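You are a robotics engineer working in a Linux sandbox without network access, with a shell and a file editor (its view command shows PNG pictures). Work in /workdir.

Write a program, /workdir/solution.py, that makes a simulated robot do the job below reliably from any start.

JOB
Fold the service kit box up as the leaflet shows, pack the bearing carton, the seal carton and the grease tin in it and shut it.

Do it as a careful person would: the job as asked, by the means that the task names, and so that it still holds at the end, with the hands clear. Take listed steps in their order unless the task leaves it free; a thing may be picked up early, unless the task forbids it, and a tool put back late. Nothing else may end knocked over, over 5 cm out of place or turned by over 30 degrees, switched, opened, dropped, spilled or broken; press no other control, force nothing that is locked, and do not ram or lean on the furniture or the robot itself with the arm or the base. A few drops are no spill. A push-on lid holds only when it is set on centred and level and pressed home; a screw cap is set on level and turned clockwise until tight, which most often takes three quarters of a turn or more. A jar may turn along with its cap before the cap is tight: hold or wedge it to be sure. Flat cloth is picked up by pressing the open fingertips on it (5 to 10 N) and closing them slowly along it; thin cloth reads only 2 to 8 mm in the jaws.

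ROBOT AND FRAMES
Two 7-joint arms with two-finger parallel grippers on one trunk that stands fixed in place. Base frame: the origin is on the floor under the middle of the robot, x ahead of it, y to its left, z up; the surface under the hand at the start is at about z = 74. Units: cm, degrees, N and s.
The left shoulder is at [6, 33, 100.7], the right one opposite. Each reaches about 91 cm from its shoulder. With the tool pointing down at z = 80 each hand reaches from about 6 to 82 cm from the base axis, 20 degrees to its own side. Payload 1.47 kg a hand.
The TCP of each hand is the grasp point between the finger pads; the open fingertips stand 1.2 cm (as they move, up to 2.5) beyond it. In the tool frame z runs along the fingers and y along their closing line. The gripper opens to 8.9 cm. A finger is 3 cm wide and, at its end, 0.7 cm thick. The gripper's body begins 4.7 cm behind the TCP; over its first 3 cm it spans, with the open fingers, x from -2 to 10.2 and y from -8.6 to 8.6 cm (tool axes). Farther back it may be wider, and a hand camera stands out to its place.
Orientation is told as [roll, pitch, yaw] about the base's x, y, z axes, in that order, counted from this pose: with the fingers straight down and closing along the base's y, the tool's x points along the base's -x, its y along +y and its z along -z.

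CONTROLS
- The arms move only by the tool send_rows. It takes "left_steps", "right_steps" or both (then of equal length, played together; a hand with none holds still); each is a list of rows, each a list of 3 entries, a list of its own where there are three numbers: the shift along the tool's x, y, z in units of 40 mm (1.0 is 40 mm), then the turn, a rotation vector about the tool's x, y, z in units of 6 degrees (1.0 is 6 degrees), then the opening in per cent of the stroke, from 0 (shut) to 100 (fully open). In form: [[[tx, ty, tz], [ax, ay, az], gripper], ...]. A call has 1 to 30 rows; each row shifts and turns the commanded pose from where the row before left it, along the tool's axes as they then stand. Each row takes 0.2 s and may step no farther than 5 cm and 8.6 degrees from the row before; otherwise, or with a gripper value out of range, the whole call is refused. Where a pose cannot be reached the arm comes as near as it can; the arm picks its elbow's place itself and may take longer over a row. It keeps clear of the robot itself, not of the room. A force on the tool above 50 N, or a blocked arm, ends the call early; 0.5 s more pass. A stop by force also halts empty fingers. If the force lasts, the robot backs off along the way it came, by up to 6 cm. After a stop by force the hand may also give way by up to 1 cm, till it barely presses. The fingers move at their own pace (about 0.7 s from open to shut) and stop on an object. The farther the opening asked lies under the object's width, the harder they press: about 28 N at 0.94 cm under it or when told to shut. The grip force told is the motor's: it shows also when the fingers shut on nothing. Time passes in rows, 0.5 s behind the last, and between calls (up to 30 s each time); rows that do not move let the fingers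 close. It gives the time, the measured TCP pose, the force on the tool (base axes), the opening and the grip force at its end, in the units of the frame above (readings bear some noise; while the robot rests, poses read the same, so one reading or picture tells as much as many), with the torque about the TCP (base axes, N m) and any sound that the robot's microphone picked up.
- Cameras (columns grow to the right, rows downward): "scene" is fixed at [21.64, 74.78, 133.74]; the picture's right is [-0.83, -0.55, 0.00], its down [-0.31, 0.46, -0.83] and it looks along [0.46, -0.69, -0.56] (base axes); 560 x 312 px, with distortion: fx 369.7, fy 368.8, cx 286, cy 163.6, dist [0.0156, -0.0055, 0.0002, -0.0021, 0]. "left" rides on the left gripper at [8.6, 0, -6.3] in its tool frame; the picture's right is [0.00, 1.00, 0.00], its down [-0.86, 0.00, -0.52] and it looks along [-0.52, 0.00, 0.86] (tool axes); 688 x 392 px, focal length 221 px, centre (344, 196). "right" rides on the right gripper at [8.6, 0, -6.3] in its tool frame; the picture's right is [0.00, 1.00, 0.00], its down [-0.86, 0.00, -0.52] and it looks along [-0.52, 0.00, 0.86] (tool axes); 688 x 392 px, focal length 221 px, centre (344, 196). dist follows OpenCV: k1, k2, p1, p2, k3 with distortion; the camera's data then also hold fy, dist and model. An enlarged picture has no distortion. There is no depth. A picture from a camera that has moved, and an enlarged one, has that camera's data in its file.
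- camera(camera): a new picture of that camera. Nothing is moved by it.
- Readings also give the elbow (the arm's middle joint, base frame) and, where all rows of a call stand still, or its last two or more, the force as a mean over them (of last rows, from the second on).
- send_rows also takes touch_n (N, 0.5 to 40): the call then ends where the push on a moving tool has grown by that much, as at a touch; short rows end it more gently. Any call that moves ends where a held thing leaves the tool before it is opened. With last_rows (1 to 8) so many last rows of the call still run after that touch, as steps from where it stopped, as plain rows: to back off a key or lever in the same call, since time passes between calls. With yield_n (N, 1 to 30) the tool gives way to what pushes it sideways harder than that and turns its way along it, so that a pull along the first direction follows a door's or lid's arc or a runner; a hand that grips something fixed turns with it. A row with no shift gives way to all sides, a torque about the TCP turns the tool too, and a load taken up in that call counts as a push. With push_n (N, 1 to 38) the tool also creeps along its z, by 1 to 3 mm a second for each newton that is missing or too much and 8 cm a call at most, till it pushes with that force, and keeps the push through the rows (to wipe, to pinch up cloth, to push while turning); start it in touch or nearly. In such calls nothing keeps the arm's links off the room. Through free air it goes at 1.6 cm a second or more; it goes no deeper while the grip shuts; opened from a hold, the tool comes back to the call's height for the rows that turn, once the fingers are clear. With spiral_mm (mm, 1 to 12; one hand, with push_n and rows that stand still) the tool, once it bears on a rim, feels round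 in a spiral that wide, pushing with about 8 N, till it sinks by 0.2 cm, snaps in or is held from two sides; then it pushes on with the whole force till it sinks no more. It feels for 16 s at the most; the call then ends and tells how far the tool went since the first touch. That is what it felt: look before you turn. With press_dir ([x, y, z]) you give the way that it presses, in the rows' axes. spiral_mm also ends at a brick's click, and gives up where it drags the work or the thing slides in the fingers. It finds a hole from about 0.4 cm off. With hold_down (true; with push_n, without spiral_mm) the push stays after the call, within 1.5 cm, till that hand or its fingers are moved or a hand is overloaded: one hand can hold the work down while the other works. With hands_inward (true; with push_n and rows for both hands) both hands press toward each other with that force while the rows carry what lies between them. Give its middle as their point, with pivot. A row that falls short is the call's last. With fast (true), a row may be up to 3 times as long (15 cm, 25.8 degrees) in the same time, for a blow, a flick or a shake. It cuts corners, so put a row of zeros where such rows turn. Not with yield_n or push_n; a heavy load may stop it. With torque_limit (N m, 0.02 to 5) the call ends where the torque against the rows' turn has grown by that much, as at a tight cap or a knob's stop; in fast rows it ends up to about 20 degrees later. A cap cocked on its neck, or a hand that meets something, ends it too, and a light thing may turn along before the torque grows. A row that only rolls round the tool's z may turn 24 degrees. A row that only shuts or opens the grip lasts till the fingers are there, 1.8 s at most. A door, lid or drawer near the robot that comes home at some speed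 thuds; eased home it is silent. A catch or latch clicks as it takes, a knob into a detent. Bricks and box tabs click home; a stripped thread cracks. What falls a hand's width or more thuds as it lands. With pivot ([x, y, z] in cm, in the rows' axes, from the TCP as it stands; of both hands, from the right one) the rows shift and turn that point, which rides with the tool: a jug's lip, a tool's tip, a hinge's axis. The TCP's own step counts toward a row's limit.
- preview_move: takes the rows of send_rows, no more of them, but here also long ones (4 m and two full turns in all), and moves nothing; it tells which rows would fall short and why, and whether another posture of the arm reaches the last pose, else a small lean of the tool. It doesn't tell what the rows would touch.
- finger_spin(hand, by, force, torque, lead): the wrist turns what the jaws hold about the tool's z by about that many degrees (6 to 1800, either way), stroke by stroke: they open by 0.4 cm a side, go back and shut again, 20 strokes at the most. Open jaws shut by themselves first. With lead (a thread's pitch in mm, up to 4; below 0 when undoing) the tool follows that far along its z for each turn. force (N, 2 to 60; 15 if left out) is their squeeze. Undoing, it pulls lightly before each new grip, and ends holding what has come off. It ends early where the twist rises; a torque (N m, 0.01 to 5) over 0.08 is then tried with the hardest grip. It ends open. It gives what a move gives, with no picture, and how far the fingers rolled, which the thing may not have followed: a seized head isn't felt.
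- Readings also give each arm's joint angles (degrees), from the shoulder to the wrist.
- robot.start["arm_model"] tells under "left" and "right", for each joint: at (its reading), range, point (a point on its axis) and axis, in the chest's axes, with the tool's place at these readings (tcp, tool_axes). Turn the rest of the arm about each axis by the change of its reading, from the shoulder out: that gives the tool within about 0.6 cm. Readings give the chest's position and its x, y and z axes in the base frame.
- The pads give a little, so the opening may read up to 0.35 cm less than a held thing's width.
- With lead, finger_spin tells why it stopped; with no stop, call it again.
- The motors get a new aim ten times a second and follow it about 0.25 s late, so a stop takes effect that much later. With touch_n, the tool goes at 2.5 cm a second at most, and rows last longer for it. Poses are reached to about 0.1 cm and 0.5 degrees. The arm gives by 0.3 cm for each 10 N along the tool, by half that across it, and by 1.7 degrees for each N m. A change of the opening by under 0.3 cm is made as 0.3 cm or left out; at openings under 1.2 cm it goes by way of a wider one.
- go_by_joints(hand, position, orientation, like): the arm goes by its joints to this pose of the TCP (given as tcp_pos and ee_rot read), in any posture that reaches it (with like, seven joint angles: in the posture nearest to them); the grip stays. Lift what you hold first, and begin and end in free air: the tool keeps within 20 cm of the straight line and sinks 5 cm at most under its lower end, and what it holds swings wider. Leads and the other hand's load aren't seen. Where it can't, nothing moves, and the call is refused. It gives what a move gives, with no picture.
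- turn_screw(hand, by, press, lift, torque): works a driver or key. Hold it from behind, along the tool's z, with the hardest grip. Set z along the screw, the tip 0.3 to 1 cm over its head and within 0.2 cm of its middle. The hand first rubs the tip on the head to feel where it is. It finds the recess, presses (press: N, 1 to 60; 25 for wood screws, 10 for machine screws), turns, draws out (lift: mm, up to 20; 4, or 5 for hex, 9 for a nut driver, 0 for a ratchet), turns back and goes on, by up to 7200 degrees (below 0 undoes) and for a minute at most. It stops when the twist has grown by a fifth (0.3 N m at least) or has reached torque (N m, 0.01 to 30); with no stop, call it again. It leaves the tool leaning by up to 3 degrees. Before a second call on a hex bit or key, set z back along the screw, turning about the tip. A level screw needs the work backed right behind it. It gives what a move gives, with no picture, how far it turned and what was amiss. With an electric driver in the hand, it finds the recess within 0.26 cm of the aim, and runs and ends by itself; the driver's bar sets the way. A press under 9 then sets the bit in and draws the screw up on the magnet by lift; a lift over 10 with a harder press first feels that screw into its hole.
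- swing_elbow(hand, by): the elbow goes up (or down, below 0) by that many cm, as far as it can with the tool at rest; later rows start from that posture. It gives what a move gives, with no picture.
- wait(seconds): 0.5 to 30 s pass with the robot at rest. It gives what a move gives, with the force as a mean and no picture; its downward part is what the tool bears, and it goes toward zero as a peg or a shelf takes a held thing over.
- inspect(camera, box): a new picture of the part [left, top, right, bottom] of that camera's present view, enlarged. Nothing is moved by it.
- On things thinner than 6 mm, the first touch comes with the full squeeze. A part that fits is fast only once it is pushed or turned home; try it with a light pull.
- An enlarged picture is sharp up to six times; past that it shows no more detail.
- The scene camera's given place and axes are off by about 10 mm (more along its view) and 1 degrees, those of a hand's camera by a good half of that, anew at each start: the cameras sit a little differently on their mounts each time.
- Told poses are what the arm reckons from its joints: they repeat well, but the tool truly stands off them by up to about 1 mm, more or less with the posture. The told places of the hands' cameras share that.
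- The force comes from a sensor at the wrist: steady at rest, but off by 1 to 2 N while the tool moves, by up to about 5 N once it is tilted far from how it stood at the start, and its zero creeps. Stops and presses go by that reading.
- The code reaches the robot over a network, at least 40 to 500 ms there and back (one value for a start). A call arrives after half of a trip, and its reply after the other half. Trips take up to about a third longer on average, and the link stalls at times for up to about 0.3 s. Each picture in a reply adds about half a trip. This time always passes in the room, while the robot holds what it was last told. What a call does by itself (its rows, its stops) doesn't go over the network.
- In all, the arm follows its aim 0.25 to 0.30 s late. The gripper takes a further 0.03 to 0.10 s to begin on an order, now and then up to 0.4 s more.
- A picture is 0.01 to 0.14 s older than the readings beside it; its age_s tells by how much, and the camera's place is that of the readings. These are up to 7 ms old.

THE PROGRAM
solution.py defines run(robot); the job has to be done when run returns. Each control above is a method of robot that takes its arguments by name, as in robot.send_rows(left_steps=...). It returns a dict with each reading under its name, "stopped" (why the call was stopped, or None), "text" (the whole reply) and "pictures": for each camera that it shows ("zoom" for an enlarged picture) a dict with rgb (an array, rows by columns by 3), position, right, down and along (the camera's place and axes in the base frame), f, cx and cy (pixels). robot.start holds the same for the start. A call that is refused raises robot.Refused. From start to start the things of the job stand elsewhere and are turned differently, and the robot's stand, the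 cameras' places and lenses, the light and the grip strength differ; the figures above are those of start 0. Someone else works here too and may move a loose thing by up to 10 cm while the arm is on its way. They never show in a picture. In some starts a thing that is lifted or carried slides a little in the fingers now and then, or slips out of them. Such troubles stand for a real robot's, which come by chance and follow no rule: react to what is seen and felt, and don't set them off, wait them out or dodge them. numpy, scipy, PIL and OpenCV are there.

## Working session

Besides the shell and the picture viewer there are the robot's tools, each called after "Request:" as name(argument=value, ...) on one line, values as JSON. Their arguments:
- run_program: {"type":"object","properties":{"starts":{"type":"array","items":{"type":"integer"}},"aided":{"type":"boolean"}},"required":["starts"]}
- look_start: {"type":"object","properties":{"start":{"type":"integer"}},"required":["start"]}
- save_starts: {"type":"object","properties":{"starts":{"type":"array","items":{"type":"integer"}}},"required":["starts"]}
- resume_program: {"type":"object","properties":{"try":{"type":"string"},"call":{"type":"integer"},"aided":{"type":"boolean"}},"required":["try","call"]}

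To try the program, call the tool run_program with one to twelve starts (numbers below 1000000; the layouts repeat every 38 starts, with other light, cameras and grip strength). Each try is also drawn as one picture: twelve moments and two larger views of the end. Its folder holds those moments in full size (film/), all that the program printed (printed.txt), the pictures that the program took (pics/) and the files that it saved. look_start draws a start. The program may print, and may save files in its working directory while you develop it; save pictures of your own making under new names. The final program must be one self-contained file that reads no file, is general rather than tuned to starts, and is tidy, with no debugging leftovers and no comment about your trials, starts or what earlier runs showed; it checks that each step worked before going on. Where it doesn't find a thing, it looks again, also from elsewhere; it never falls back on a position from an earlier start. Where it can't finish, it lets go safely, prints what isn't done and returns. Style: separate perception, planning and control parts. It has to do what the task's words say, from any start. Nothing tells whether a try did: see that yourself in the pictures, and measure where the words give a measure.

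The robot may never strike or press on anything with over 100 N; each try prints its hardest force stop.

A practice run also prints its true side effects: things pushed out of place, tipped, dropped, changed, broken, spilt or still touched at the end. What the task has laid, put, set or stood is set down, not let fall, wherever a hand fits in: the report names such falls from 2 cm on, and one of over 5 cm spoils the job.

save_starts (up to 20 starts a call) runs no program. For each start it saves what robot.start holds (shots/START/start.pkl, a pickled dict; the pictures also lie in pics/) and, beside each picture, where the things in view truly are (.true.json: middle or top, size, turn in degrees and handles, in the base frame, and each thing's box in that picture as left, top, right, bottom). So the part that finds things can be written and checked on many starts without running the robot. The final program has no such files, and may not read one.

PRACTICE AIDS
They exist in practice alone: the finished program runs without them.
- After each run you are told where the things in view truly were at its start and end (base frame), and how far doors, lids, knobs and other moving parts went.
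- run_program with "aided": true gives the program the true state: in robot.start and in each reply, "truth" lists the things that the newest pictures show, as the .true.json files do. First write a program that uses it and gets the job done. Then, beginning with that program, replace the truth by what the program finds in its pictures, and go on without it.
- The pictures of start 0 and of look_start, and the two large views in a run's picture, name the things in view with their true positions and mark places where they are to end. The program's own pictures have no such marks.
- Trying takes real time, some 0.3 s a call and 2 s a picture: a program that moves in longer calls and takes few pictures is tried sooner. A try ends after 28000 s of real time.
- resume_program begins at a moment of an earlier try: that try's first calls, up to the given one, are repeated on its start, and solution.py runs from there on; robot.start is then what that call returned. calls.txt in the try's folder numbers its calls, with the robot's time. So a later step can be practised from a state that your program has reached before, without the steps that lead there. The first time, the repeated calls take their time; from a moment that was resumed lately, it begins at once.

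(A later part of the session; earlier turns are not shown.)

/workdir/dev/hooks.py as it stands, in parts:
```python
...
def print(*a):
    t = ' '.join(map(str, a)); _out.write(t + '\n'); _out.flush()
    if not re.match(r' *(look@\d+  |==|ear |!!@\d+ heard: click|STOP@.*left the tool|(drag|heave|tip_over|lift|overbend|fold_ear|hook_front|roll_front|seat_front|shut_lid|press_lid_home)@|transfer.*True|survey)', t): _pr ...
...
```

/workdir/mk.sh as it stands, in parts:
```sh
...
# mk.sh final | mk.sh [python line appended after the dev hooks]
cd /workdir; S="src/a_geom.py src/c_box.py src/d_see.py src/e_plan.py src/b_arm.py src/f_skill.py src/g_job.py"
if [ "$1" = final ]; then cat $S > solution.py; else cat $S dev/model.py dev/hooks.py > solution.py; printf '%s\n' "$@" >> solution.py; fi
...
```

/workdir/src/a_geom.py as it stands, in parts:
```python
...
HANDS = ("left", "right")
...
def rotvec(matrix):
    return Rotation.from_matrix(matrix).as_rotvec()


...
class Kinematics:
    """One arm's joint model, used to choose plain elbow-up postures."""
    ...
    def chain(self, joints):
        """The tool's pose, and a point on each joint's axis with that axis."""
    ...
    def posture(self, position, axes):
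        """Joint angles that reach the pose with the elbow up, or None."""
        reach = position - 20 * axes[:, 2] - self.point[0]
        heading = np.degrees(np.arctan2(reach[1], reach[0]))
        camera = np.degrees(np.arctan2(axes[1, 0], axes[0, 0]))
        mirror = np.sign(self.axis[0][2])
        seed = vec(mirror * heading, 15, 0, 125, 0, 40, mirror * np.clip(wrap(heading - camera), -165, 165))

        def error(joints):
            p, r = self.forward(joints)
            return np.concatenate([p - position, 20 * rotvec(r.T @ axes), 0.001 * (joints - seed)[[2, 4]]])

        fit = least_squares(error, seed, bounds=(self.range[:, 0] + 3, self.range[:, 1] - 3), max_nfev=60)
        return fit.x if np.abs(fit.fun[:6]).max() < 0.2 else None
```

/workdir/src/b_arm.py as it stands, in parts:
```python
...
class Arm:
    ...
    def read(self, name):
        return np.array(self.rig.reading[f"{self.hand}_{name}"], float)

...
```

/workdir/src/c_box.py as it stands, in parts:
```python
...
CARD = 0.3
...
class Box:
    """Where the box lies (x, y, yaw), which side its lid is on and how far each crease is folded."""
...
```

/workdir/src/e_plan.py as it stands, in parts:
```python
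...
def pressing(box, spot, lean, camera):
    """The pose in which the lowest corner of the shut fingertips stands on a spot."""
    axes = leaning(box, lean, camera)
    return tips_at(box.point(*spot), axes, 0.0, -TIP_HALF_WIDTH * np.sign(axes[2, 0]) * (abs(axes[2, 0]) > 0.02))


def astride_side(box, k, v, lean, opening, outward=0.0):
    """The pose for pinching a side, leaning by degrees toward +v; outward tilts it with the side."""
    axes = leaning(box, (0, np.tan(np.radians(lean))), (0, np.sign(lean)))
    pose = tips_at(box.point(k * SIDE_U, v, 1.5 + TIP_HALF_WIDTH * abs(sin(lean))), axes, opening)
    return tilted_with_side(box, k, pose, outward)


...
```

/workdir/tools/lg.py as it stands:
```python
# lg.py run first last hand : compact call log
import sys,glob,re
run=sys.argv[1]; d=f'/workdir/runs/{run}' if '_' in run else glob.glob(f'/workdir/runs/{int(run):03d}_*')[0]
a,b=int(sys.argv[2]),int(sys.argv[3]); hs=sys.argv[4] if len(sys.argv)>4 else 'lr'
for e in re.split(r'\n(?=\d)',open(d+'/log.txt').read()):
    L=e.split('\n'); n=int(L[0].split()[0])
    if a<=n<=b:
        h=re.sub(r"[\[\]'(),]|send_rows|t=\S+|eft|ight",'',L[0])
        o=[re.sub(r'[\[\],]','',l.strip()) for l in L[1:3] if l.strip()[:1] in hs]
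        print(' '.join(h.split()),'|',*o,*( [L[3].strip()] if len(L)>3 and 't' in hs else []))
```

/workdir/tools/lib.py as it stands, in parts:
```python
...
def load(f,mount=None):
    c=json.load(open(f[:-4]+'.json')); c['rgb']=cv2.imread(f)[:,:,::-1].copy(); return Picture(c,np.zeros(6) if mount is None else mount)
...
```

```bash
cd /workdir && cat src/d_see.py
```

```text
# ======================================================================
# Perception
# ======================================================================

def sample(image, pixels):
    """Read an image at pixel places; outside it reads zero."""
    pixels = np.clip(pixels - 0.5, -9, 9999).astype(np.float32)
    grid = pixels if pixels.ndim == 3 else pixels[None]
    return cv2.remap(image.astype(np.float32), grid[..., 0], grid[..., 1], cv2.INTER_LINEAR).reshape(pixels.shape[:-1])


class Picture:
    """A hand camera's picture with its colour classes. The mount is that camera's correction."""

    def __init__(self, data, mount):
        self.mount = mount
        self.told = np.array(data["position"], float), np.column_stack([data[k] for k in ("right", "down", "along")])
        self.focal, self.centre = data["f"], vec(data["cx"], data["cy"])
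        self.rgb = np.asarray(data["rgb"], np.float32)
        r, g, b = cv2.split(cv2.GaussianBlur(self.rgb, (0, 0), 0.6))
        self.table = (b > 1.2 * r + 3) & (b > 1.08 * g)
        self.card = (r > 30) & (b < 0.72 * r) & (b > 0.33 * g) & (g > 0.6 * r) & (g < 0.95 * r)
        self.blueness = b - 0.5 * r

    def camera(self):
        position, axes = self.told
        return position + axes @ self.mount[:3], axes @ spun(np.radians(self.mount[3:]))

    def project(self, points):
        position, axes = self.camera()
        local = (points - position) @ axes
        return self.centre + self.focal * local[..., :2] / np.maximum(local[..., 2:], 0.05)

    def on_plane(self, pixels, z):
        position, axes = self.camera()
        rays = (pixels - self.centre) / self.focal @ axes[:, :2].T + axes[:, 2]
        return position + rays * (z - position[2]) / np.minimum(rays[..., 2:], -1e-3)

    def ignore_floor(self, edge):
        """The floor before the table's edge has much the colour of card."""
        self.card &= self.on_plane(np.indices(self.card.shape[::-1]).T + 0.5, TABLE)[..., 0] > edge - 0.5

    def blobs(self, kind):
        """The pixels of each patch that has this kind's colour, alone and with its label."""
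        coloured = kind.colour(*cv2.split(self.rgb))
        foreign = cv2.morphologyEx(np.uint8(coloured | ~(self.table | self.card)), cv2.MORPH_OPEN, np.ones((4, 4)))
        for mask, gap in [(np.uint8(coloured), 5)] + [(foreign, 1)] * (not kind.round):
            count, labels = cv2.connectedComponents(cv2.dilate(mask, np.ones((gap, gap))))
            for label in np.nonzero(np.bincount(labels[coloured & (mask > 0)], minlength=count) > 25)[0]:
                yield np.argwhere((labels == label) & (mask > 0))[:, ::-1] + 0.5

    def draw(self, solids):
        """The mask of some convex solids, each given by its corners."""
        mask = np.zeros(self.card.shape, np.uint8)
        for corners in solids:
            hull = cv2.convexHull(np.rint(8 * np.clip(self.project(corners) - 0.5, -3e4, 3e4)).astype(np.int32))
            cv2.fillConvexPoly(mask, hull, 1, shift=3)
        return mask


class Outline:
    """The box's outline as a picture should show it, matched with the edges between card and table."""

    def __init__(self, box, picture, reach):
        self.picture = picture
        names, points, pixels, normals = self.expected(box)
        steps = np.arange(-reach - 4, reach + 4.1, 0.5)
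        line = pixels[:, None] + normals[:, None] * steps[:, None]
        blue, table, card = (sample(image, line) for image in (picture.blueness, picture.table, picture.card))
        inside, outside, middle = blue[:, 4:-12], blue[:, 12:-4], slice(8, -8)
        fitting = (table[:, 13:-3] > 0.9) & (card[:, :-16] + card[:, 4:-12] > 0.9) & (inside < 0.4 * outside)
        rise = (blue[:, 9:-7] - blue[:, 7:-9]) * fitting / (1 + (steps[middle] / reach) ** 2)
        best, rows = rise.argmax(1), np.arange(len(rise))
        around = (rows[:, None], best[:, None] + np.arange(4, 13))
        level = (blue[around] - blue[around][:, :1]) / np.maximum(blue[around][:, -1:] - blue[around][:, :1], 1)
        offset = steps[middle][best] + 1.9 - 0.5 * np.clip(level, 0, 1).sum(1)
        found = rise[rows, best] > 3
        centre = len(steps) // 2
        wrong = ~found & ((table[:, centre - 6] > 0.9) | (card[:, centre + 6] > 0.9))
        self.found, self.wrong = int(found.sum()), int(wrong.sum())
        self.names, self.points, self.normals = names[found], points[found], normals[found]
        self.edges = (pixels * normals).sum(1)[found] + offset[found]

    def expected(self, box):
        """Points on the box's outline: their panels, flat places, pixels and outward directions."""
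        picture, frames, corners = self.picture, box.frames(), box.corners()
        eye, axes = picture.camera()
        parts = []
        for name, (flat, normals) in RIMS.items():
            matrix, shift = frames[name]
            view = (eye - shift) @ matrix - flat - UP * CARD / 2
            flat = flat + UP * CARD * ((view[:, 2] > 0) != ((view * normals).sum(1) > 0))[:, None]
            world = flat @ matrix.T + shift
            pixels = picture.project(world)
            across = (picture.project(world + 0.05 * np.cross(UP, normals) @ matrix.T) - pixels)[:, ::-1] * (1, -1)
            across /= np.linalg.norm(across, axis=1, keepdims=True) + 1e-9
            inner = picture.project(world + (corners[name].mean(0) - world) * 0.05)
            across *= np.sign(((pixels - inner) * across).sum(1, keepdims=True))
            ahead = ((world - eye) @ axes[:, 2] > 3) & (np.abs(pixels - picture.centre) < picture.centre - 6).all(1)
            parts.append((np.full(len(flat), name)[ahead], flat[ahead], pixels[ahead], across[ahead]))
        names, points, pixels, normals = map(np.concatenate, zip(*parts))
        names, points, pixels, normals = (np.concatenate([a, b]) for a, b in zip(
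            (names, points, pixels, normals), (["base"], [vec(0, 0, 0)], [vec(-99, -99)], [vec(1, 0)])))
        mask = picture.draw(corners.values())
        free = sample(mask, pixels + 2 * normals) + sample(mask, pixels + 5 * normals) < 0.5
        return names[free], points[free], pixels[free], normals[free]

    def misses(self, frames):
        """How many pixels each matched point lies off its edge."""
        world = np.zeros_like(self.points)
        for name in set(self.names):
            own = self.names == name
            world[own] = self.points[own] @ frames[name][0].T + frames[name][1]
        return (self.picture.project(world) * self.normals).sum(1) - self.edges


def fit_box(box, pictures, doubts, mounts=(), reaches=(12, 8, 5, 3, 2)):
    """Fit the box's place, the creases named in doubts (degrees) and the given camera mounts.

    Gives the box, the number of outline points that agree with it and the number that do not."""
    names = list(doubts)
    prior = np.concatenate([box.place, [box.angles[name] for name in names], np.zeros(6 * len(mounts))])
    spread = np.concatenate([(2, 2, 5), list(doubts.values()), np.full(6 * len(mounts), 0.6)])
    values = np.concatenate([prior[:3 + len(names)], *mounts])

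    def apply(values):
        for mount, part in zip(mounts, values[3 + len(names):].reshape(-1, 6)):
            mount[:] = part
        return box.at(values[:3]).folded(dict(zip(names, values[3:])))

    def misses(values):
        frames = apply(values).frames()
        return np.concatenate([outline.misses(frames) for outline in outlines])

    for reach in reaches:
        outlines = [Outline(apply(values), picture, reach) for picture in pictures]
        error = misses(values)
        slopes = np.array([(misses(values + 1e-3 * one) - error) / 1e-3 for one in np.eye(len(values))]).T
        change = np.zeros(len(values))
        for width in np.geomspace(reach, 0.25 * reach, 6):
            weighted = slopes.T / (1 + ((error + slopes @ change) / width) ** 2) ** 2
            change = np.linalg.solve(weighted @ slopes + np.diag(spread ** -2.0),
                                     (prior - values) / spread ** 2 - weighted @ error)
        values = values + change
    close = int((np.abs(misses(values)) < 1.2).sum())
    return apply(values), close, sum(outline.found + outline.wrong for outline in outlines) - close


class Ground:
    """A map of the table's plane: what the pictures show at each cell."""

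    CELL = 0.5
    CORNER = vec(0, -70)
    SHAPE = 200, 280

    def __init__(self, pictures):
        cells = np.dstack([self.CORNER + self.CELL * np.indices(self.SHAPE).transpose(1, 2, 0), np.full(self.SHAPE, TABLE)])
        self.table, self.card = (sum(sample(getattr(picture, kind), picture.project(cells)) for picture in pictures)
                                 for kind in ("table", "card"))
        self.seen = cv2.morphologyEx(np.uint8(self.table > 0.5), cv2.MORPH_OPEN, np.ones((3, 3)))
        votes = self.table[:, 30:-30].mean(1)
        self.first_row = np.argmax((votes > 0.3) & (votes > 0.55 * np.roll(votes, -7)))
        self.edge = self.CORNER[0] + self.CELL * self.first_row

    def places(self, box, yaws):
        """Rough places at which the box's flat shape best matches the card on the map."""
        evidence = (self.card - self.table) / np.maximum(self.card + self.table, 1)
        evidence = cv2.copyMakeBorder(evidence.astype(np.float32), *[70] * 4, cv2.BORDER_CONSTANT)
        matches = []
        for yaw in yaws:
            shape = np.zeros((141, 141), np.uint8)
            for corners in box.at((0, 0, yaw)).corners().values():
                cv2.fillConvexPoly(shape, cv2.convexHull(np.rint(corners[:, 1::-1] / self.CELL + 70).astype(np.int32)), 1)
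            scores = cv2.matchTemplate(evidence, 2.0 * np.float32(shape) - cv2.dilate(shape, np.ones((9, 9))), cv2.TM_CCORR)
            _, score, _, cell = cv2.minMaxLoc(scores)
            matches.append((score, *(self.CORNER + self.CELL * vec(*cell[::-1])), yaw))
        return max(matches)[1:]

    def clear(self, box, things):
        """The cells known to be table top: seen as such, or under the blank or a thing."""
        covered = np.zeros_like(self.seen)
        for corners in [*box.corners().values(), *(thing.corners() for thing in things)]:
            cv2.fillConvexPoly(covered, cv2.convexHull(self.cells(corners)[:, ::-1].astype(np.int32)), 1)
        known = cv2.morphologyEx(self.seen | cv2.dilate(covered, np.ones((5, 5))), cv2.MORPH_CLOSE, np.ones((7, 7)))
        known[:self.first_row] = 0
        return known > 0

    @classmethod
    def cells(cls, points):
        return np.clip(np.rint((points[..., :2] - cls.CORNER) / cls.CELL), 0, np.array(cls.SHAPE) - 1).astype(int)


Kind = namedtuple("Kind", "name width height round colour")
KINDS = (
    Kind("bearing carton", 5.0, 1.7, False, lambda r, g, b: (r > 1.75 * g) & (r > 1.6 * b) & (g < 1.5 * b + 8) & (r > 30)),
    Kind("seal carton", 4.4, 1.6, False, lambda r, g, b: (g > 1.25 * r + 2) & (g > 1.05 * b) & (g > 18)),
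    Kind("grease tin", 4.5, 1.7, True, lambda r, g, b: (b < 0.45 * g) & (g - b > 0.7 * (r - b)) & (r > 80)),
)


class Thing:
    """One of the things to be packed, lying flat with the middle of its underside at foot."""

    def __init__(self, kind, foot, yaw):
        self.kind, self.foot, self.yaw = kind, np.array(foot, float), yaw

    def corners(self, coloured=False):
        """Its corners; if coloured, only those of its coloured part (of the tin, the lid)."""
        kind = self.kind
        angles = self.yaw + (np.arange(0, 360, 10) if kind.round else np.arange(45, 360, 90))
        outline = np.c_[cos(angles), sin(angles)] * kind.width / (2 if kind.round else np.sqrt(2))
        return self.foot + prism(outline, kind.height - 0.1 if coloured and kind.round else 0, kind.height)


def find_thing(kind, pictures):
    """The thing of this kind that the pictures show most clearly, or None."""
    angles = np.arange(0, 360, 10)
    ways = np.array([cos(angles), sin(angles)])
    best, best_doubt = None, np.inf
    for picture in pictures:
        for pixels in picture.blobs(kind):
            extent = (pixels @ ways).max(0) + 0.4
            guess = picture.on_plane((pixels.min(0) + pixels.max(0)) / 2, TABLE + kind.height)
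            scale = np.linalg.norm(guess - picture.camera()[0]) / picture.focal
            if not (5 < guess[0] < 100 and abs(guess[1]) < 70 and 2.5 < scale * np.ptp(pixels, axis=0).max() < 14):
                continue

            def misses(values):
                shown = picture.project(Thing(kind, values[:3], values[3]).corners(True))
                return np.append((shown @ ways).max(0) - extent, (values[2] - TABLE) / 0.15)

            fit = min((least_squares(misses, [*guess[:2], TABLE, yaw], max_nfev=25)
                       for yaw in ((0,) if kind.round else (0, 30, 60))), key=lambda f: f.cost)
            miss = np.sqrt(np.mean(fit.fun ** 2))
            if miss < 0.8 + 0.06 / scale and (miss + 1) * scale < best_doubt:
                best, best_doubt = Thing(kind, fit.x[:3], fit.x[3]), (miss + 1) * scale
    return best


def scan_crease(box, name, pictures, low, high):
    """The angle of one crease at which the box covers most card and least table."""
    evidence = [np.float32(picture.card) - picture.table for picture in pictures]

    def score(angle):
        solids = box.folded({name: angle}).corners().values()
        return sum(shown[picture.draw(solids) > 0].sum() for picture, shown in zip(pictures, evidence))

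    return max(np.arange(low, high + 1, 4.0), key=score)


def scan_ear(box, name, pictures):
    """The angle at which an ear's dark cut edge, or its outline on the table, is found."""
    flat = RIMS[name][0]
    flat = flat[(np.abs(flat[:, 0]) > 11.8) & (np.abs(flat[:, 1]) > EAR_V + 0.8)] + UP * CARD / 2
    angles, scores = np.arange(-64, 135, 2.0), 0
    edges = np.array([flat @ matrix.T + shift for matrix, shift in (box.folded({name: a}).frames()[name] for a in angles)])
    for picture in pictures:
        disc = cv2.getStructuringElement(cv2.MORPH_ELLIPSE, (11, 11))
        red = picture.rgb[..., 0]
        dark = 1 - red / (cv2.morphologyEx(red, cv2.MORPH_CLOSE, disc) + 10)
        dark *= cv2.dilate(np.uint8(picture.card), np.ones((5, 5))) * ~picture.table * (cv2.blur(red, (9, 9)) > 30)
        scores = scores + np.sqrt(sample(cv2.GaussianBlur(dark, (0, 0), 1.2), picture.project(edges))).mean(1)
    return angles[np.argmax(scores)]


class Eyes:
    """What the two hand cameras have shown of the box, the things and the table."""

    def __init__(self, robot):
        self.robot = robot
        self.mounts = {hand: np.zeros(6) for hand in HANDS}
        self.pictures = [Picture(robot.start["pictures"][hand], self.mounts[hand]) for hand in HANDS]
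        self.box, self.things = None, {}
        self.clear, self.edge = None, 0.0

    def take(self, hands=HANDS):
        self.pictures = [Picture(self.robot.camera(camera=hand)["pictures"][hand], self.mounts[hand]) for hand in hands]
        for picture in self.pictures:
            picture.ignore_floor(self.edge)
        return self.pictures

    def find_blank(self, pictures):
        """Find the flat blank, and learn from it how the cameras sit. Tells whether all pictures agree."""
        edge = Ground(pictures).edge
        for picture in pictures:
            picture.ignore_floor(edge)
        ground, fits = Ground(pictures), []
        for lid_side in (1, -1):
            box = Box((0, 0, 0), lid_side)
            for mount in self.mounts.values():
                mount[:] = 0
            box, good, bad = fit_box(box.at(ground.places(box, range(-90, 90, 5))), pictures, {},
                                     list(self.mounts.values()), (14, 12, 8, 5, 3, 2, 2))
            fits.append((good - bad, good, bad, box, [mount.copy() for mount in self.mounts.values()]))
        _, good, bad, self.box, mounts = max(fits, key=lambda fit: fit[0])
        for mount, value in zip(self.mounts.values(), mounts):
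            mount[:] = value
        return good > 100 and bad < 0.2 * good

    def map_table(self, pictures):
        self.find_things(pictures)
        ground = Ground(pictures)
        self.clear, self.edge = ground.clear(self.box, self.things.values()), ground.edge

    def find_things(self, pictures):
        found = {kind.name: find_thing(kind, pictures) for kind in KINDS}
        found = {name: thing for name, thing in found.items() if thing}
        self.things.update(found)
        return found

    def follow_box(self, scans=()):
        """Bring the box up to date with the newest pictures. Scans: (crease, lowest, highest angle).

        Tells whether the pictures bear it out."""
        pictures, known = self.pictures, self.box
        doubts = {name: 4.0 for name, angle in known.angles.items() if angle and "ear" not in name}
        doubts.update({name: 12.0 for name, _, _ in scans})
        for search in (False, True):
            box = known.at(Ground(pictures).places(known, known.place[2] + np.arange(-40, 41, 4))) if search else known
            for _ in range(2 if scans else 1):
                for name, low, high in scans:
                    box = box.folded({name: scan_crease(box, name, pictures, low, high)})
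                box, good, bad = fit_box(box, pictures, doubts, reaches=(16, 10, 6, 3, 2))
            self.agreement = good, bad
            if good > 30 and bad < 0.35 * good:
                self.box = box
                return True
        return False

    def measure_ear(self, name):
        self.box = self.box.folded({name: scan_ear(self.box, name, self.pictures)})
```

```bash
cd /workdir && ls /tmp/t*.py tools; cat /tmp/t10.py /tmp/t9.py; cat tools/lib.py tools/th.py tools/res.py; ls runs | tail -12
```

```text
/tmp/t.py
/tmp/t1.py
/tmp/t10.py
/tmp/t11.py
/tmp/t12.py
/tmp/t2.py
/tmp/t3.py
/tmp/t5.py
/tmp/t6.py
/tmp/t7.py
/tmp/t8.py
/tmp/t9.py

tools:
dv.py
fitc.py
geo.py
lg.py
lib.py
mont.py
ov.py
plane.py
poses.json
res.py
summ.py
th.py
top.py
exec(open('/workdir/tools/lib.py').read())
st=pickle.load(open('/workdir/shots/15/start.pkl','rb'))
K={h[0]:Kinematics(st['arm_model'][h],np.array(st['chest position']),st['chest axes']) for h in HANDS}
for run in sys.argv[1:]:
  print('\n#',run); last=None
  for e in re.split(r'\n(?=\d)',open(f'/workdir/runs/{run}/log.txt').read()):
    L=e.split('\n'); n=int(L[0].split()[0])
    for l in L[1:3]:
        h=l.strip()[0]
        if {'l':'left','r':'right'}[h] not in L[0].split(' stopped')[0]: continue
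        p,r=[np.array(eval(x)) for x in re.findall(r'\[.*?\]',l)[:2]]
        if p[0]>45 or p[2]>84 or last is not None and np.linalg.norm(p-last)<2: continue
        last=p
        R=Rotation.from_euler('xyz',r,degrees=True).as_matrix()@TOOL_DOWN
        j=K[h].posture(p,R)
        if j is None or abs(j[5])<24 or abs(j[6])>160: print(n,h,p.round(),None if j is None else j.round().astype(int))
exec(open('/workdir/tools/lib.py').read())
st=pickle.load(open('/workdir/shots/33/start.pkl','rb'))
K={h[0]:Kinematics(st['arm_model'][h],np.array(st['chest position']),st['chest axes']) for h in HANDS}
for e in re.split(r'\n(?=\d)',open('/workdir/runs/061_start33/log.txt').read()):
    L=e.split('\n'); n=int(L[0].split()[0])
    if n<15 or 472<n<524: continue
    for l in L[1:3]:
        h=l.strip()[0]
        if {'l':'left','r':'right'}[h] not in L[0].split(' stopped')[0]: continue
        p,r=[np.array(eval(x)) for x in re.findall(r'\[.*?\]',l)[:2]]
        if p[0]<57 : continue
        R=Rotation.from_euler('xyz',r,degrees=True).as_matrix()@TOOL_DOWN
        ok=[dx for dx in (7,5,3.5,2) if K[h].posture(p+vec(dx,0,0),R) is None]
        if ok: print(n,h,p,'fails at +',min(ok),end='; ')
import sys,json,pickle,glob,time
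exec(''.join(open(f'/workdir/src/{n}.py').read() for n in ('a_geom','c_box','d_see','e_plan','b_arm')))
def load(f,mount=None):
    c=json.load(open(f[:-4]+'.json')); c['rgb']=cv2.imread(f)[:,:,::-1].copy(); return Picture(c,np.zeros(6) if mount is None else mount)
POSES=json.load(open('/workdir/tools/poses.json'))
def true_box(s):
    x,y,a=POSES[str(s%38)]; return Box((x,y,wrap(a,180)),1 if abs(wrap(a))<90 else -1)
def overlay(p,box,s=2,reach=3):
    im=cv2.resize(p.rgb.astype(np.uint8)[:,:,::-1],None,fx=s,fy=s,interpolation=cv2.INTER_CUBIC)
    fr=box.frames()
    for n,pn in PANELS.items():
        c=prism(pn.outline,CARD,CARD)[:len(pn.outline)]@fr[n][0].T+fr[n][1]
        cv2.polylines(im,[np.rint(8*np.clip(p.project(c)*s-0.5,-3e4,3e4)).astype(np.int32)],True,(0,255,0),1,cv2.LINE_AA,3)
    return im
exec(open('/workdir/tools/ov.py').read().split("if __name__")[0])
def pics(run,calls):
    d=rundir(run); fs=sorted((x for x in glob.glob(d+'/pics/*.png') if 'scene' not in x and '000_' not in x.split('/')[-1][:4]),key=lambda x:int(x.split('/')[-1].split('_')[0]))
    cams=[int(l.split()[0]) for l in open(d+'/calls.txt') if l.split()[-1]=='camera']
    M=pickle.load(open(sorted(glob.glob(d+'/look*'))[0],'rb'))[3]
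    return [load(f,M['left' if 'left' in f else 'right']) for f in (fs[cams.index(c)] for c in calls)]
if __name__=='__main__':
  ims=[]
  for p in pics(sys.argv[1],list(map(int,sys.argv[2:]))):
    im=p.rgb.astype(np.uint8)[:,:,::-1].copy(); out=[]
    for k in KINDS:
        t=find_thing(k,[p]); out.append(None if t is None else t.foot.round(1).tolist())
        if t: cv2.polylines(im,[cv2.convexHull(np.rint(p.project(t.corners())).astype(np.int32))],True,(255,0,255),1)
    print(out); ims.append(im)
  ims+=[ims[0]*0]*(len(ims)%2)
  cv2.imwrite('/workdir/v/m.png',np.vstack([np.hstack(ims[i:i+2]) for i in range(0,len(ims),2)]))
# res.py run look FIRST LAST [more lines]: build solution.py to resume at that look
import sys,glob,pickle,subprocess
run,n=sys.argv[1],int(sys.argv[2])
d=f'/workdir/runs/{run}' if '_' in run else glob.glob(f'/workdir/runs/{int(run):03d}_*')[0]
st=pickle.load(open(f'{d}/look{n:04d}.pkl','rb'))[10]
subprocess.run(['/workdir/mk.sh',f"RESUME='{pickle.dumps(st).hex()}'; N0={n}; FIRST={sys.argv[3]}; LAST={sys.argv[4]}",*sys.argv[5:]],check=True); print(d.split('/')[-1],n)
058_start33
059_start33
060_start33
060_start4
061_start33
061_start4
062_start0
062_start10
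062_start15
062_start23
062_start26
062_start4
```

```bash
cd /workdir && python3 /tmp/t10.py 062_start15 062_start23 | cut -c1-90; cat runs/062_start15/printed.txt | cut -c1-160 | head -40; python3 -c "
import pickle
s=pickle.load(open('shots/15/start.pkl','rb'))
print(s['arm_model']['left']['range'], s['arm_model']['right']['range'])"
```

```text
# 062_start15
25 l [32.  2. 78.] [ 41   6  11 152  25  10 132]
27 l [37. 14. 77.] [ 26   3   4 154  37  20  84]
27 r [36. -8. 77.] [ 29   7  10 150  34  16  98]
44 r [31. -6. 77.] [ 48   2  -1 153  -8  22 143]
80 l [42. -3. 78.] [ 19  21  24 133  30  15 105]
107 l [31. -6. 78.] [ 28  15  28 143  25   8 122]
132 l [42. -3. 78.] [ 16  21  27 133  27  14 106]
139 r [36. -9. 80.] [ 36  -2   3 155 -32  17 156]
140 r [33. -9. 82.] [ 33  -9  11 160 -26  20 155]
213 l [32. -3. 78.] [  9  14  43 151  10  -3 129]
218 r [ 33. -11.  79.] [ 37  -4   3 159 -12  20 140]
229 r [ 33. -10.  78.] [ 48  -2  -3 159  78  11  58]
259 l [33. -2. 84.] [ 51   0   0 147  65  20  82]
260 l [33. -2. 78.] [ 42  11  10 143  84  16  63]
278 l [42. -2. 78.] [ 17  22  25 132  29  16 103]
335 l [31. 13. 78.] [ 81  -9 -41 169  40   3  90]
417 r [ 37. -13.  78.] [ 27  -1   2 158 -61  11  90]
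442 r [35. -6. 78.] [ 37   4   6 151  53  17  84]
460 r [44. 11. 78.] [ 25  31  22 119  22  16 114]
467 l [39. 17. 79.] [ 18  -3   7 160 -30  11 143]
468 l [36. 17. 81.] [ 15 -13  15 167 -19  13 136]
521 r [39. -7. 78.] [ 26   9  11 146  30  19 101]
523 l [39. 14. 78.] [ 22   5   6 150  33  22  86]
525 l [36. 14. 77.] [ 29   2   3 156  39  18  88]
525 r [37. -8. 77.] [ 28   7  10 149  34  18  96]
640 l [42. -1. 82.] [ 24  12  16 135  44  23 -89]
642 l [42. -1. 82.] [ 25  12  15 134  43  23 -88]
653 l [42. -9. 83.] [ 32  20  16 122  21  24 -62]
679 l [42. -1. 82.] [ 24  12  17 134  43  23 -89]
681 l [42. -1. 82.] [ 23  13  18 134  43  22 -89]
689 l [42. -9. 83.] [ 32  20  16 122  21  24 -61]
715 l [42. -1. 82.] [ 24  13  17 134  43  23 -88]
717 l [42. -1. 81.] [ 23  13  18 134  43  22 -88]
725 l [ 42. -10.  83.] [ 32  21  16 122  20  24 -60]

# 062_start23
32 r [ 27. -21.  77.] [  30  -16    0  174    0   22 -136]
34 r [ 30. -38.  78.] [  -4  -20  -10  174   -8   26 -172]
72 l [29. 28. 80.] [  12  -27    0  175    0   32 -168]
73 l [29. 28. 77.] [  12  -18    0  176    0   22 -168]
75 l [30. 36. 78.] [ -8 -21   1 175   1  26 172]
89 l [38.  2. 78.] [ 37  11   8 146   9   9 159]
93 l [35.  8. 77.] [ 31   6   8 151  35  17  95]
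93 r [ 35. -14.  77.] [ 33   0   1 158  40  18  88]
108 l [36.  7. 78.] [ 34   5   8 151  33  15 109]
112 l [35.  8. 77.] [ 31   6   9 151  34  18  96]
112 r [ 35. -13.  77.] [ 32   1   2 157  41  17  86]
127 l [35.  8. 78.] [ 35   4   6 152  36  17 100]
129 r [ 36. -14.  78.] [ 29   1   1 155  37  21  84]
131 l [35.  8. 77.] [ 31   6   9 151  36  18  94]
131 r [ 35. -14.  77.] [ 32   1   1 157  42  18  85]
148 l [29.  5. 77.] [ 51   2  -1 153  -8  22 150]
180 r [40.  2. 78.] [ 19  19  24 134  34  16  98]
207 r [29.  4. 78.] [ 29  12  30 146  34   9 113]
232 r [41.  2. 78.] [ 19  19  24 134  33  16  99]
239 l [34.  8. 80.] [ 38  -3   4 156 -33  18 164]
240 l [31.  8. 81.] [ 36 -10  11 160 -27  22 163]
301 r [31.  2. 84.] [ 64  -4  -7 153  37  11 108]
310 r [31.  2. 78.] [ 20  11  40 150  57   0  88]
315 l [31. 10. 79.] [ 40  -6   3 160 -13  21 147]
332 l [31.  9. 78.] [ 55  -3  -3 160  83   8  61]
362 r [31.  1. 84.] [ 55  -3  -4 150  64  21  81]
363 r [31.  1. 78.] [ 45   8   7 146  84  18  60]
381 r [41.  2. 78.] [ 18  20  25 134  32  17  98]
440 r [ 31. -14.  78.] [ 79 -13 -44 172  27   3  95]
522 l [34. 12. 78.] [ 28  -4   7 161 -59  13  94]
546 l [32.  5. 84.] [ 57 -11 -13 157  31  22 109]
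547 l [32.  5. 78.] [ 46   2   3 154  57  14  86]
565 l [ 42. -11.  78.] [ 25  29  25 123  19  13 120]
572 r [ 36. -17.  79.] [ 11  -8  15 166 -25   9 139]
573 r [ 33. -18.  81.] [ 18 -18  15 171 -14  13 133]
623 l [32.  9. 84.] [ 69 -21 -35 165  56  19  74]
669 r [ 30. -38.  80.] [  -2  -25  -13  173  -10   32 -172]
670 r [ 30. -38.  77.] [  -1  -16  -14  174  -10   22 -172]
672 r [ 28. -27.  79.] [  16  -30    0  178    0   32 -163]
687 r [ 28. -27.  77.] [  17  -20    0  178    0   23 -159]
702 l [30. 36. 80.] [ -8 -26   1 174   1  32 172]
703 l [30. 36. 77.] [ -8 -16   1 175   1  22 172]
746 l [37.  8. 80.] [  42    2   -1  149  -17   22 -123]
   STOP@337 stopped in row 3 (left hand): the force on the tool passed its limit at 116 N (the readings are from after the
   STOP@338 stopped in row 2 (left hand): the force on the tool passed its limit at 53 N (the readings are from after the 
   STOP@362 stopped in row 4 (left hand): the force on the tool passed its limit at 54 N (the readings are from after the 
   STOP@370 stopped in row 2 (left hand): the force on the tool passed its limit at 64 N (the readings are from after the 
   STOP@395 stopped in row 3 (left hand): the force on the tool passed its limit at 50 N (the readings are from after the 
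   STOP@444 stopped in row 20 (left hand): the force on the tool passed its limit at 50 N (the readings are from after the
   !!@601 left hand out of reach, approached as far as the arm can: row 20 (row 20: joint 7 at its end (1 is at the shoulder); short by 1.2 
   !!@604 left hand out of reach, approached as far as the arm can: row 5 (row 5: joint 7 at its end (1 is at the shoulder); short by 2.7 cm
transfer@604 g 0 False |  
Stopped: shutting the lid and the back wall did not work. Not done: shut the lid.
end fS=91 nS=90 fFE=90 nFE=90 fBE=89 nBE=89 FW=89 WT=89 IW=90 BW=87 LID=96 fW=101 nW=101 FL=84 cpu 36
[[-175.0, 175.0], [-116.0, 118.0], [-175.0, 175.0], [-3.0, 181.0], [-175.0, 175.0], [-95.0, 178.0], [-175.0, 175.0]] [[-175.0, 175.0], [-116.0, 118.0], [-175.0, 175.0], [-3.0, 181.0], [-175.0, 175.0], [-95.0, 178.0], [-175.0, 175.0]]
```

```bash
cd /workdir && python3 - <<'E'
import re
p='src/a_geom.py'; s=open(p).read()
s=s.replace('''        """Joint angles that reach the pose with the elbow up, or None."""''','''        """Joint angles that reach the pose with the elbow up and the wrist bent, or None."""''')
s=s.replace('''            return np.concatenate([p - position, 20 * rotvec(r.T @ axes), 0.001 * (joints - seed)[[2, 4]]])''','''            return np.concatenate([p - position, 20 * rotvec(r.T @ axes), 0.001 * (joints - seed)[[2, 4]],
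                                   [0.006 * max(24 - joints[5], 0)]])''')
open(p,'w').write(s)
E
sed -i 's/abs(j\[5\])<24 or abs(j\[6\])>160/abs(j[5])<21 or abs(j[6])>150 or abs(j[4])>70/' /tmp/t10.py; python3 /tmp/t10.py 062_start15 062_start23 | cut -c1-90
```

```text
# 062_start15
25 l [32.  2. 78.] [ 75   7 -21 150  38  13 123]
27 l [37. 14. 77.] [ 31   3   0 154  37  20  84]
27 r [36. -8. 77.] [ 47   7  -7 150  39  18  94]
80 l [42. -3. 78.] [ 45  20  -1 130  48  21  91]
107 l [31. -6. 78.] [ 86  16 -27 139  60  18  97]
132 l [42. -3. 78.] [ 45  20  -2 130  49  21  91]
139 r [36. -9. 80.] [ 40  -2  -2 155 -32  17 157]
140 r [33. -9. 82.] [ 42  -9   1 160 -30  20 158]
213 l [32. -3. 78.] [113  20 -54 142  84  19  74]
218 r [ 33. -11.  79.] [ 39  -4   0 159 -13  20 140]
229 r [ 33. -10.  78.] [ 33  -2  13 159  78  11  57]
234 l [33. -1. 79.] [ 57  10  -4 140 -11  27 154]
259 l [33. -2. 84.] [ 51   0   0 147  65  20  82]
260 l [33. -2. 78.] [ 66  11 -15 143  86  20  62]
278 l [42. -2. 78.] [ 41  20   2 130  47  21  91]
296 r [ 43. -13.  82.] [ -5  13   9 142  77  58 -60]
297 r [ 43. -16.  80.] [-19  21  16 140  74  64 -67]
335 l [31. 13. 78.] [-16 -11  62 164  76  17  64]
417 r [ 37. -13.  78.] [ 33  -1  -4 158 -62  11  90]
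442 r [35. -6. 78.] [ 48   4  -5 151  54  18  83]
460 r [44. 11. 78.] [ 43  29   4 117  43  21  99]
467 l [39. 17. 79.] [ 33  -3  -9 160 -33  11 145]
468 l [36. 17. 81.] [ 43 -12 -18 165 -39  16 151]
521 r [39. -7. 78.] [ 37   8   0 146  33  20  98]
525 l [36. 14. 77.] [ 35   2  -2 156  39  18  87]
525 r [37. -8. 77.] [ 44   7  -4 149  38  19  93]
535 l [41.  6. 77.] [ 16  15  12 142  83  31 -49]
542 r [ 33. -11.  78.] [ 32  -2  -1 159  83  30  43]
674 l [42. -2. 80.] [  18   19   12  135   97   43 -148]
710 l [42. -2. 80.] [  18   19   12  135   98   43 -149]

# 062_start23
34 r [ 30. -38.  78.] [  -4  -20  -10  174   -8   26 -172]
72 l [29. 28. 80.] [  12  -27    0  175    0   32 -168]
73 l [29. 28. 77.] [  12  -18    0  176    0   22 -169]
75 l [30. 36. 78.] [ -8 -21   1 175   1  26 172]
89 l [38.  2. 78.] [ 79  14 -30 144  39  13 136]
93 l [35.  8. 77.] [ 45   6  -5 151  38  18  92]
93 r [ 35. -14.  77.] [ 34   0   0 158  40  18  88]
108 l [36.  7. 78.] [ 50   5  -8 151  37  16 106]
112 l [35.  8. 77.] [ 45   6  -4 151  38  18  94]
112 r [ 35. -13.  77.] [ 35   1  -1 157  42  17  86]
127 l [35.  8. 78.] [ 45   4  -4 152  38  18  99]
131 l [35.  8. 77.] [ 43   6  -3 150  39  19  92]
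131 r [ 35. -14.  77.] [ 34   1  -1 157  42  18  85]
148 l [29.  5. 77.] [ 51   2   0 153  -8  22 150]
166 l [28.  5. 80.] [ 52  -4   1 155  -8  26 152]
207 r [29.  4. 78.] [ 87  13 -27 143  61  18  93]
239 l [34.  8. 80.] [ 43  -3  -1 156 -34  19 164]
240 l [31.  8. 81.] [ 42 -10   5 160 -29  22 164]
301 r [31.  2. 84.] [ 46  -4  11 152  40  12 105]
310 r [31.  2. 78.] [118  17 -58 146  85  19  69]
332 l [31.  9. 78.] [ 25  -3  27 160  84   9  60]
337 r [31. -0. 79.] [ 57   7  -3 144 -12  25 152]
363 r [31.  1. 78.] [ 63   8 -11 146  85  20  60]
399 l [40. 13. 82.] [  0   8   6 148  83  57 -62]
400 l [40. 15. 80.] [-12  15  10 147  80  62 -69]
440 r [ 31. -14.  78.] [  0 -11  44 166  72  16  63]
522 l [34. 12. 78.] [ 47  -4 -13 161 -61  15  96]
547 l [32.  5. 78.] [ 55   2  -6 154  58  15  86]
565 l [ 42. -11.  78.] [ 53  27  -3 119  50  20  98]
572 r [ 36. -17.  79.] [ 46  -8 -23 164 -43  12 152]
573 r [ 33. -18.  81.] [ 42 -18 -16 169 -40  17 151]
617 r [40. -7. 77.] [ 14  15  13 142  79  32 -49]
624 l [32.  9. 78.] [ 37  -3  -1 159  90  27  43]
669 r [ 30. -38.  80.] [  -2  -25  -13  173  -10   32 -172]
670 r [ 30. -38.  77.] [  -1  -16  -14  174  -10   22 -172]
672 r [ 28. -27.  79.] [  16  -30    0  178    0   32 -163]
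687 r [ 28. -27.  77.] [  17  -20    0  178    0   23 -159]
702 l [30. 36. 80.] [ -8 -26   1 174   1  32 172]
703 l [30. 36. 77.] [ -8 -16   1 175   1  22 172]
801 r [41.  2. 80.] [  16   20   14  134   94   45 -149]
837 r [41.  2. 80.] [  16   20   14  134   94   44 -149]
```

```bash
cd /workdir && python3 - <<'E'
p='src/a_geom.py'; s=open(p).read()
s=s.replace("[0.006 * max(24 - joints[5], 0)]","[0.003 * max(20 - joints[5], 0)]")
open(p,'w').write(s)
E
cat > /tmp/t13.py <<'E'
exec(open('/workdir/tools/lib.py').read())
st=pickle.load(open('/workdir/shots/15/start.pkl','rb'))
K={h[0]:Kinematics(st['arm_model'][h],np.array(st['chest position']),st['chest axes']) for h in HANDS}
def cond(k,j):
    tcp,axes,h=k.chain(j); J=np.array([np.concatenate([np.cross(a,tcp-p)/25,a]) for p,a in h]).T
    return np.linalg.svd(J)[1][-1]
for x in (40,42,44):
  b=Box((x,-5.5,0),1)
  for nm,spot,leans in (('nW',(-10.5,20,CARD),((-.12,.3),(0,.3),(.12,.3),(.12,.15))),('nS',(-11,1.5,CARD),((0,.35),(.15,.35))),('drag',(-5,20,CARD),((0,.25),(.2,.25)))):
    for l in leans:
        p=pressing(b,spot,l,(0,1)); j=K['l'].posture(*p[:2]); print(x,nm,l,j.round(),round(cond(K['l'],j),3))
  for o in (0,-10):
    p=astride_side(b,-1,3,30,0,o); j=K['l'].posture(*p[:2]); print(x,'pinch',o,j.round(),round(cond(K['l'],j),3))
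E
python3 /tmp/t13.py; python3 tools/lg.py 062_start15 333 340 l | cut -c1-170
```

```text
40 nW (-0.12, 0.3) [ 49.  -7.  -1. 168.  71.   6.  67.] 0.087
40 nW (0, 0.3) [ 49.  -7. -10. 167.  51.  15.  81.] 0.147
40 nW (0.12, 0.3) [ 40.  -5.  -6. 162.  44.  25.  84.] 0.236
40 nW (0.12, 0.15) [ 39.  -3.  -3. 160.  25.  26. 104.] 0.271
40 nS (0, 0.35) [ 49.  12.  12. 145.  48.   9. 104.] 0.148
40 nS (0.15, 0.35) [ 34.  14.  21. 141.  42.  19. 107.] 0.231
40 drag (0, 0.25) [ 32.   1.   1. 157.  40.  18.  85.] 0.196
40 drag (0.2, 0.25) [ 22.   5.   5. 149.  32.  34.  90.] 0.345
40 pinch 0 [ 52.   8.   2. 146.  87.  17.  61.] 0.182
40 pinch -10 [ 36.  10.  11. 144.  70.  27.  75.] 0.258
42 nW (-0.12, 0.3) [ 46.  -5.  -2. 165.  68.   7.  66.] 0.099
42 nW (0, 0.3) [ 43.  -4.  -6. 163.  51.  17.  79.] 0.167
42 nW (0.12, 0.3) [ 34.  -2.  -2. 159.  43.  26.  83.] 0.256
42 nW (0.12, 0.15) [ 35.  -1.  -1. 157.  25.  27. 102.] 0.285
42 nS (0, 0.35) [ 43.  14.  14. 143.  44.  10. 105.] 0.162
42 nS (0.15, 0.35) [ 29.  16.  23. 139.  37.  20. 108.] 0.246
42 drag (0, 0.25) [ 27.   3.   4. 154.  38.  19.  85.] 0.212
42 drag (0.2, 0.25) [ 19.   8.   7. 145.  29.  35.  91.] 0.357
42 pinch 0 [ 46.   9.   6. 144.  83.  18.  62.] 0.189
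42 pinch -10 [ 31.  12.  14. 141.  66.  27.  77.] 0.266
44 nW (-0.12, 0.3) [ 42.  -2.  -1. 162.  65.   9.  66.] 0.111
44 nW (0, 0.3) [ 37.  -2.  -2. 160.  49.  18.  78.] 0.185
44 nW (0.12, 0.3) [ 28.   1.   1. 155.  41.  27.  83.] 0.273
44 nW (0.12, 0.15) [ 30.   2.   2. 154.  24.  28. 101.] 0.298
44 nS (0, 0.35) [ 38.  15.  16. 141.  39.  11. 106.] 0.178
44 nS (0.15, 0.35) [ 27.  18.  23. 136.  34.  22. 109.] 0.263
44 drag (0, 0.25) [ 21.   6.   8. 151.  35.  20.  86.] 0.226
44 drag (0.2, 0.25) [ 16.  11.   8. 141.  27.  36.  92.] 0.369
44 pinch 0 [ 39.  11.   9. 142.  78.  18.  64.] 0.196
44 pinch -10 [ 25.  14.  17. 138.  62.  28.  78.] 0.273
335 l 5 | l p=31.25 13.3 77.71 r=7.1 -16.4 -91.3 F=-0.3 0.1 -0.8 w=0.0
336 l 6 touch_n 3.0 stopped in row 4 l hand: the force on the tool changed by as much | l p=31.34 13.2 77.03 r=7.1 -16.3 -91.3 F=-1.2 0.6 2.9 w=0.0
337 l 4 stopped in row 3 l hand: the force on the tool passed its limit a | l p=32.2 12.55 76.93 r=5.9 -12.1 -89.4 F=-1.3 -0.5 4.5 w=0.0
338 l 2 push_n np.float6421.807447969755223 stopped in row 2 l hand: the force on the tool passed its limit a | l p=32.14 12.54 76.94 r=6.2 -12.1 -89.6 F=-0.1 -1.2 2.7 w=
340 r 2 | l p=32.04 12.64 77.16 r=6.2 -12.2 -89.6 F=0.1 -0.4 -0.5 w=0.0
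```

```bash
cd /workdir && grep -n "transfer\|== pack\|== shut\|!!\|STOP" runs/062_start23/dev.txt | cut -c1-200 | tail -30; grep camera runs/062_start23/calls.txt | awk '$1>660 && $1<790 {printf "%s ", $1}'
```

```text
4:transfer@23 b True |  
5:transfer@37 s True |  
6:transfer@64 s True |  
7:transfer@78 g True |  
47:   STOP@401 stopped in row 22 (left hand): the held thing left the tool; the commanded pose is now the measured one
48:   STOP@404 stopped in row 3 (left hand): the held thing left the tool; the commanded pose is now the measured one
51:   !!@418 heard: click, click
55:   STOP@442 stopped in row 4 (right hand): the force on the tool passed its limit at 55 N (the readings are from after the
56:   STOP@443 stopped in row 2 (right hand): the force on the tool passed its limit at 53 N (the readings are from after the
58:   STOP@450 stopped in row 3 (right hand): the force on the tool passed its limit at 142 N (the readings are from after th
61:   STOP@467 stopped in row 4 (right hand): the force on the tool passed its limit at 59 N (the readings are from after the
62:   STOP@468 stopped in row 2 (right hand): the force on the tool passed its limit at 83 N (the readings are from after the
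64:   STOP@475 stopped in row 2 (right hand): the force on the tool passed its limit at 58 N (the readings are from after the
67:   STOP@492 stopped in row 4 (right hand): the force on the tool passed its limit at 60 N (the readings are from after the
68:   STOP@493 stopped in row 2 (right hand): the force on the tool passed its limit at 54 N (the readings are from after the
93:== pack the cartons and the tin @637 t=1158.9
94:transfer@647 b 3 True |  
95:   !!@672 right hand out of reach, approached as far as the arm can: row 12 (row 12: the arm would meet the robot's body; short by 1.7 cm an
96:transfer@675 s 3 False |  
97:transfer@693 s 3 True |  
98:   !!@705 left hand out of reach, approached as far as the arm can: row 20 (row 20: joint 7 at its end (1 is at the shoulder); short by 0.8 
99:transfer@708 g 3 False |  
101:transfer@748 b 3 False |  
103:== shut the lid @753 t=1389.0
115:   !!@857 left hand out of reach, approached as far as the arm can: row 1 (row 1: the arm can't take that pose from this posture; short by 0
661 662 665 666 668 680 681 685 697 698 701 712 713 716 719 724 725 728 729 732 737 738 741 742 745 752 753 755 756 789 
```

```bash
cd /workdir && python3 tools/th.py 062_start23 712 713 724 725 745 752
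```

```text
[None, [44.2, 7.2, 74.2], [40.8, 1.3, 74.2]]
[[36.9, 9.2, 74.0], None, [40.8, 2.0, 74.2]]
[None, [44.5, 6.8, 73.8], [40.9, 1.1, 74.0]]
[None, None, [40.9, 2.0, 74.0]]
[[37.6, 7.6, 73.9], [44.6, 7.7, 74.1], [40.9, 1.4, 74.2]]
[[36.9, 7.2, 74.1], [44.2, 7.2, 74.2], [40.8, 1.3, 74.2]]
```

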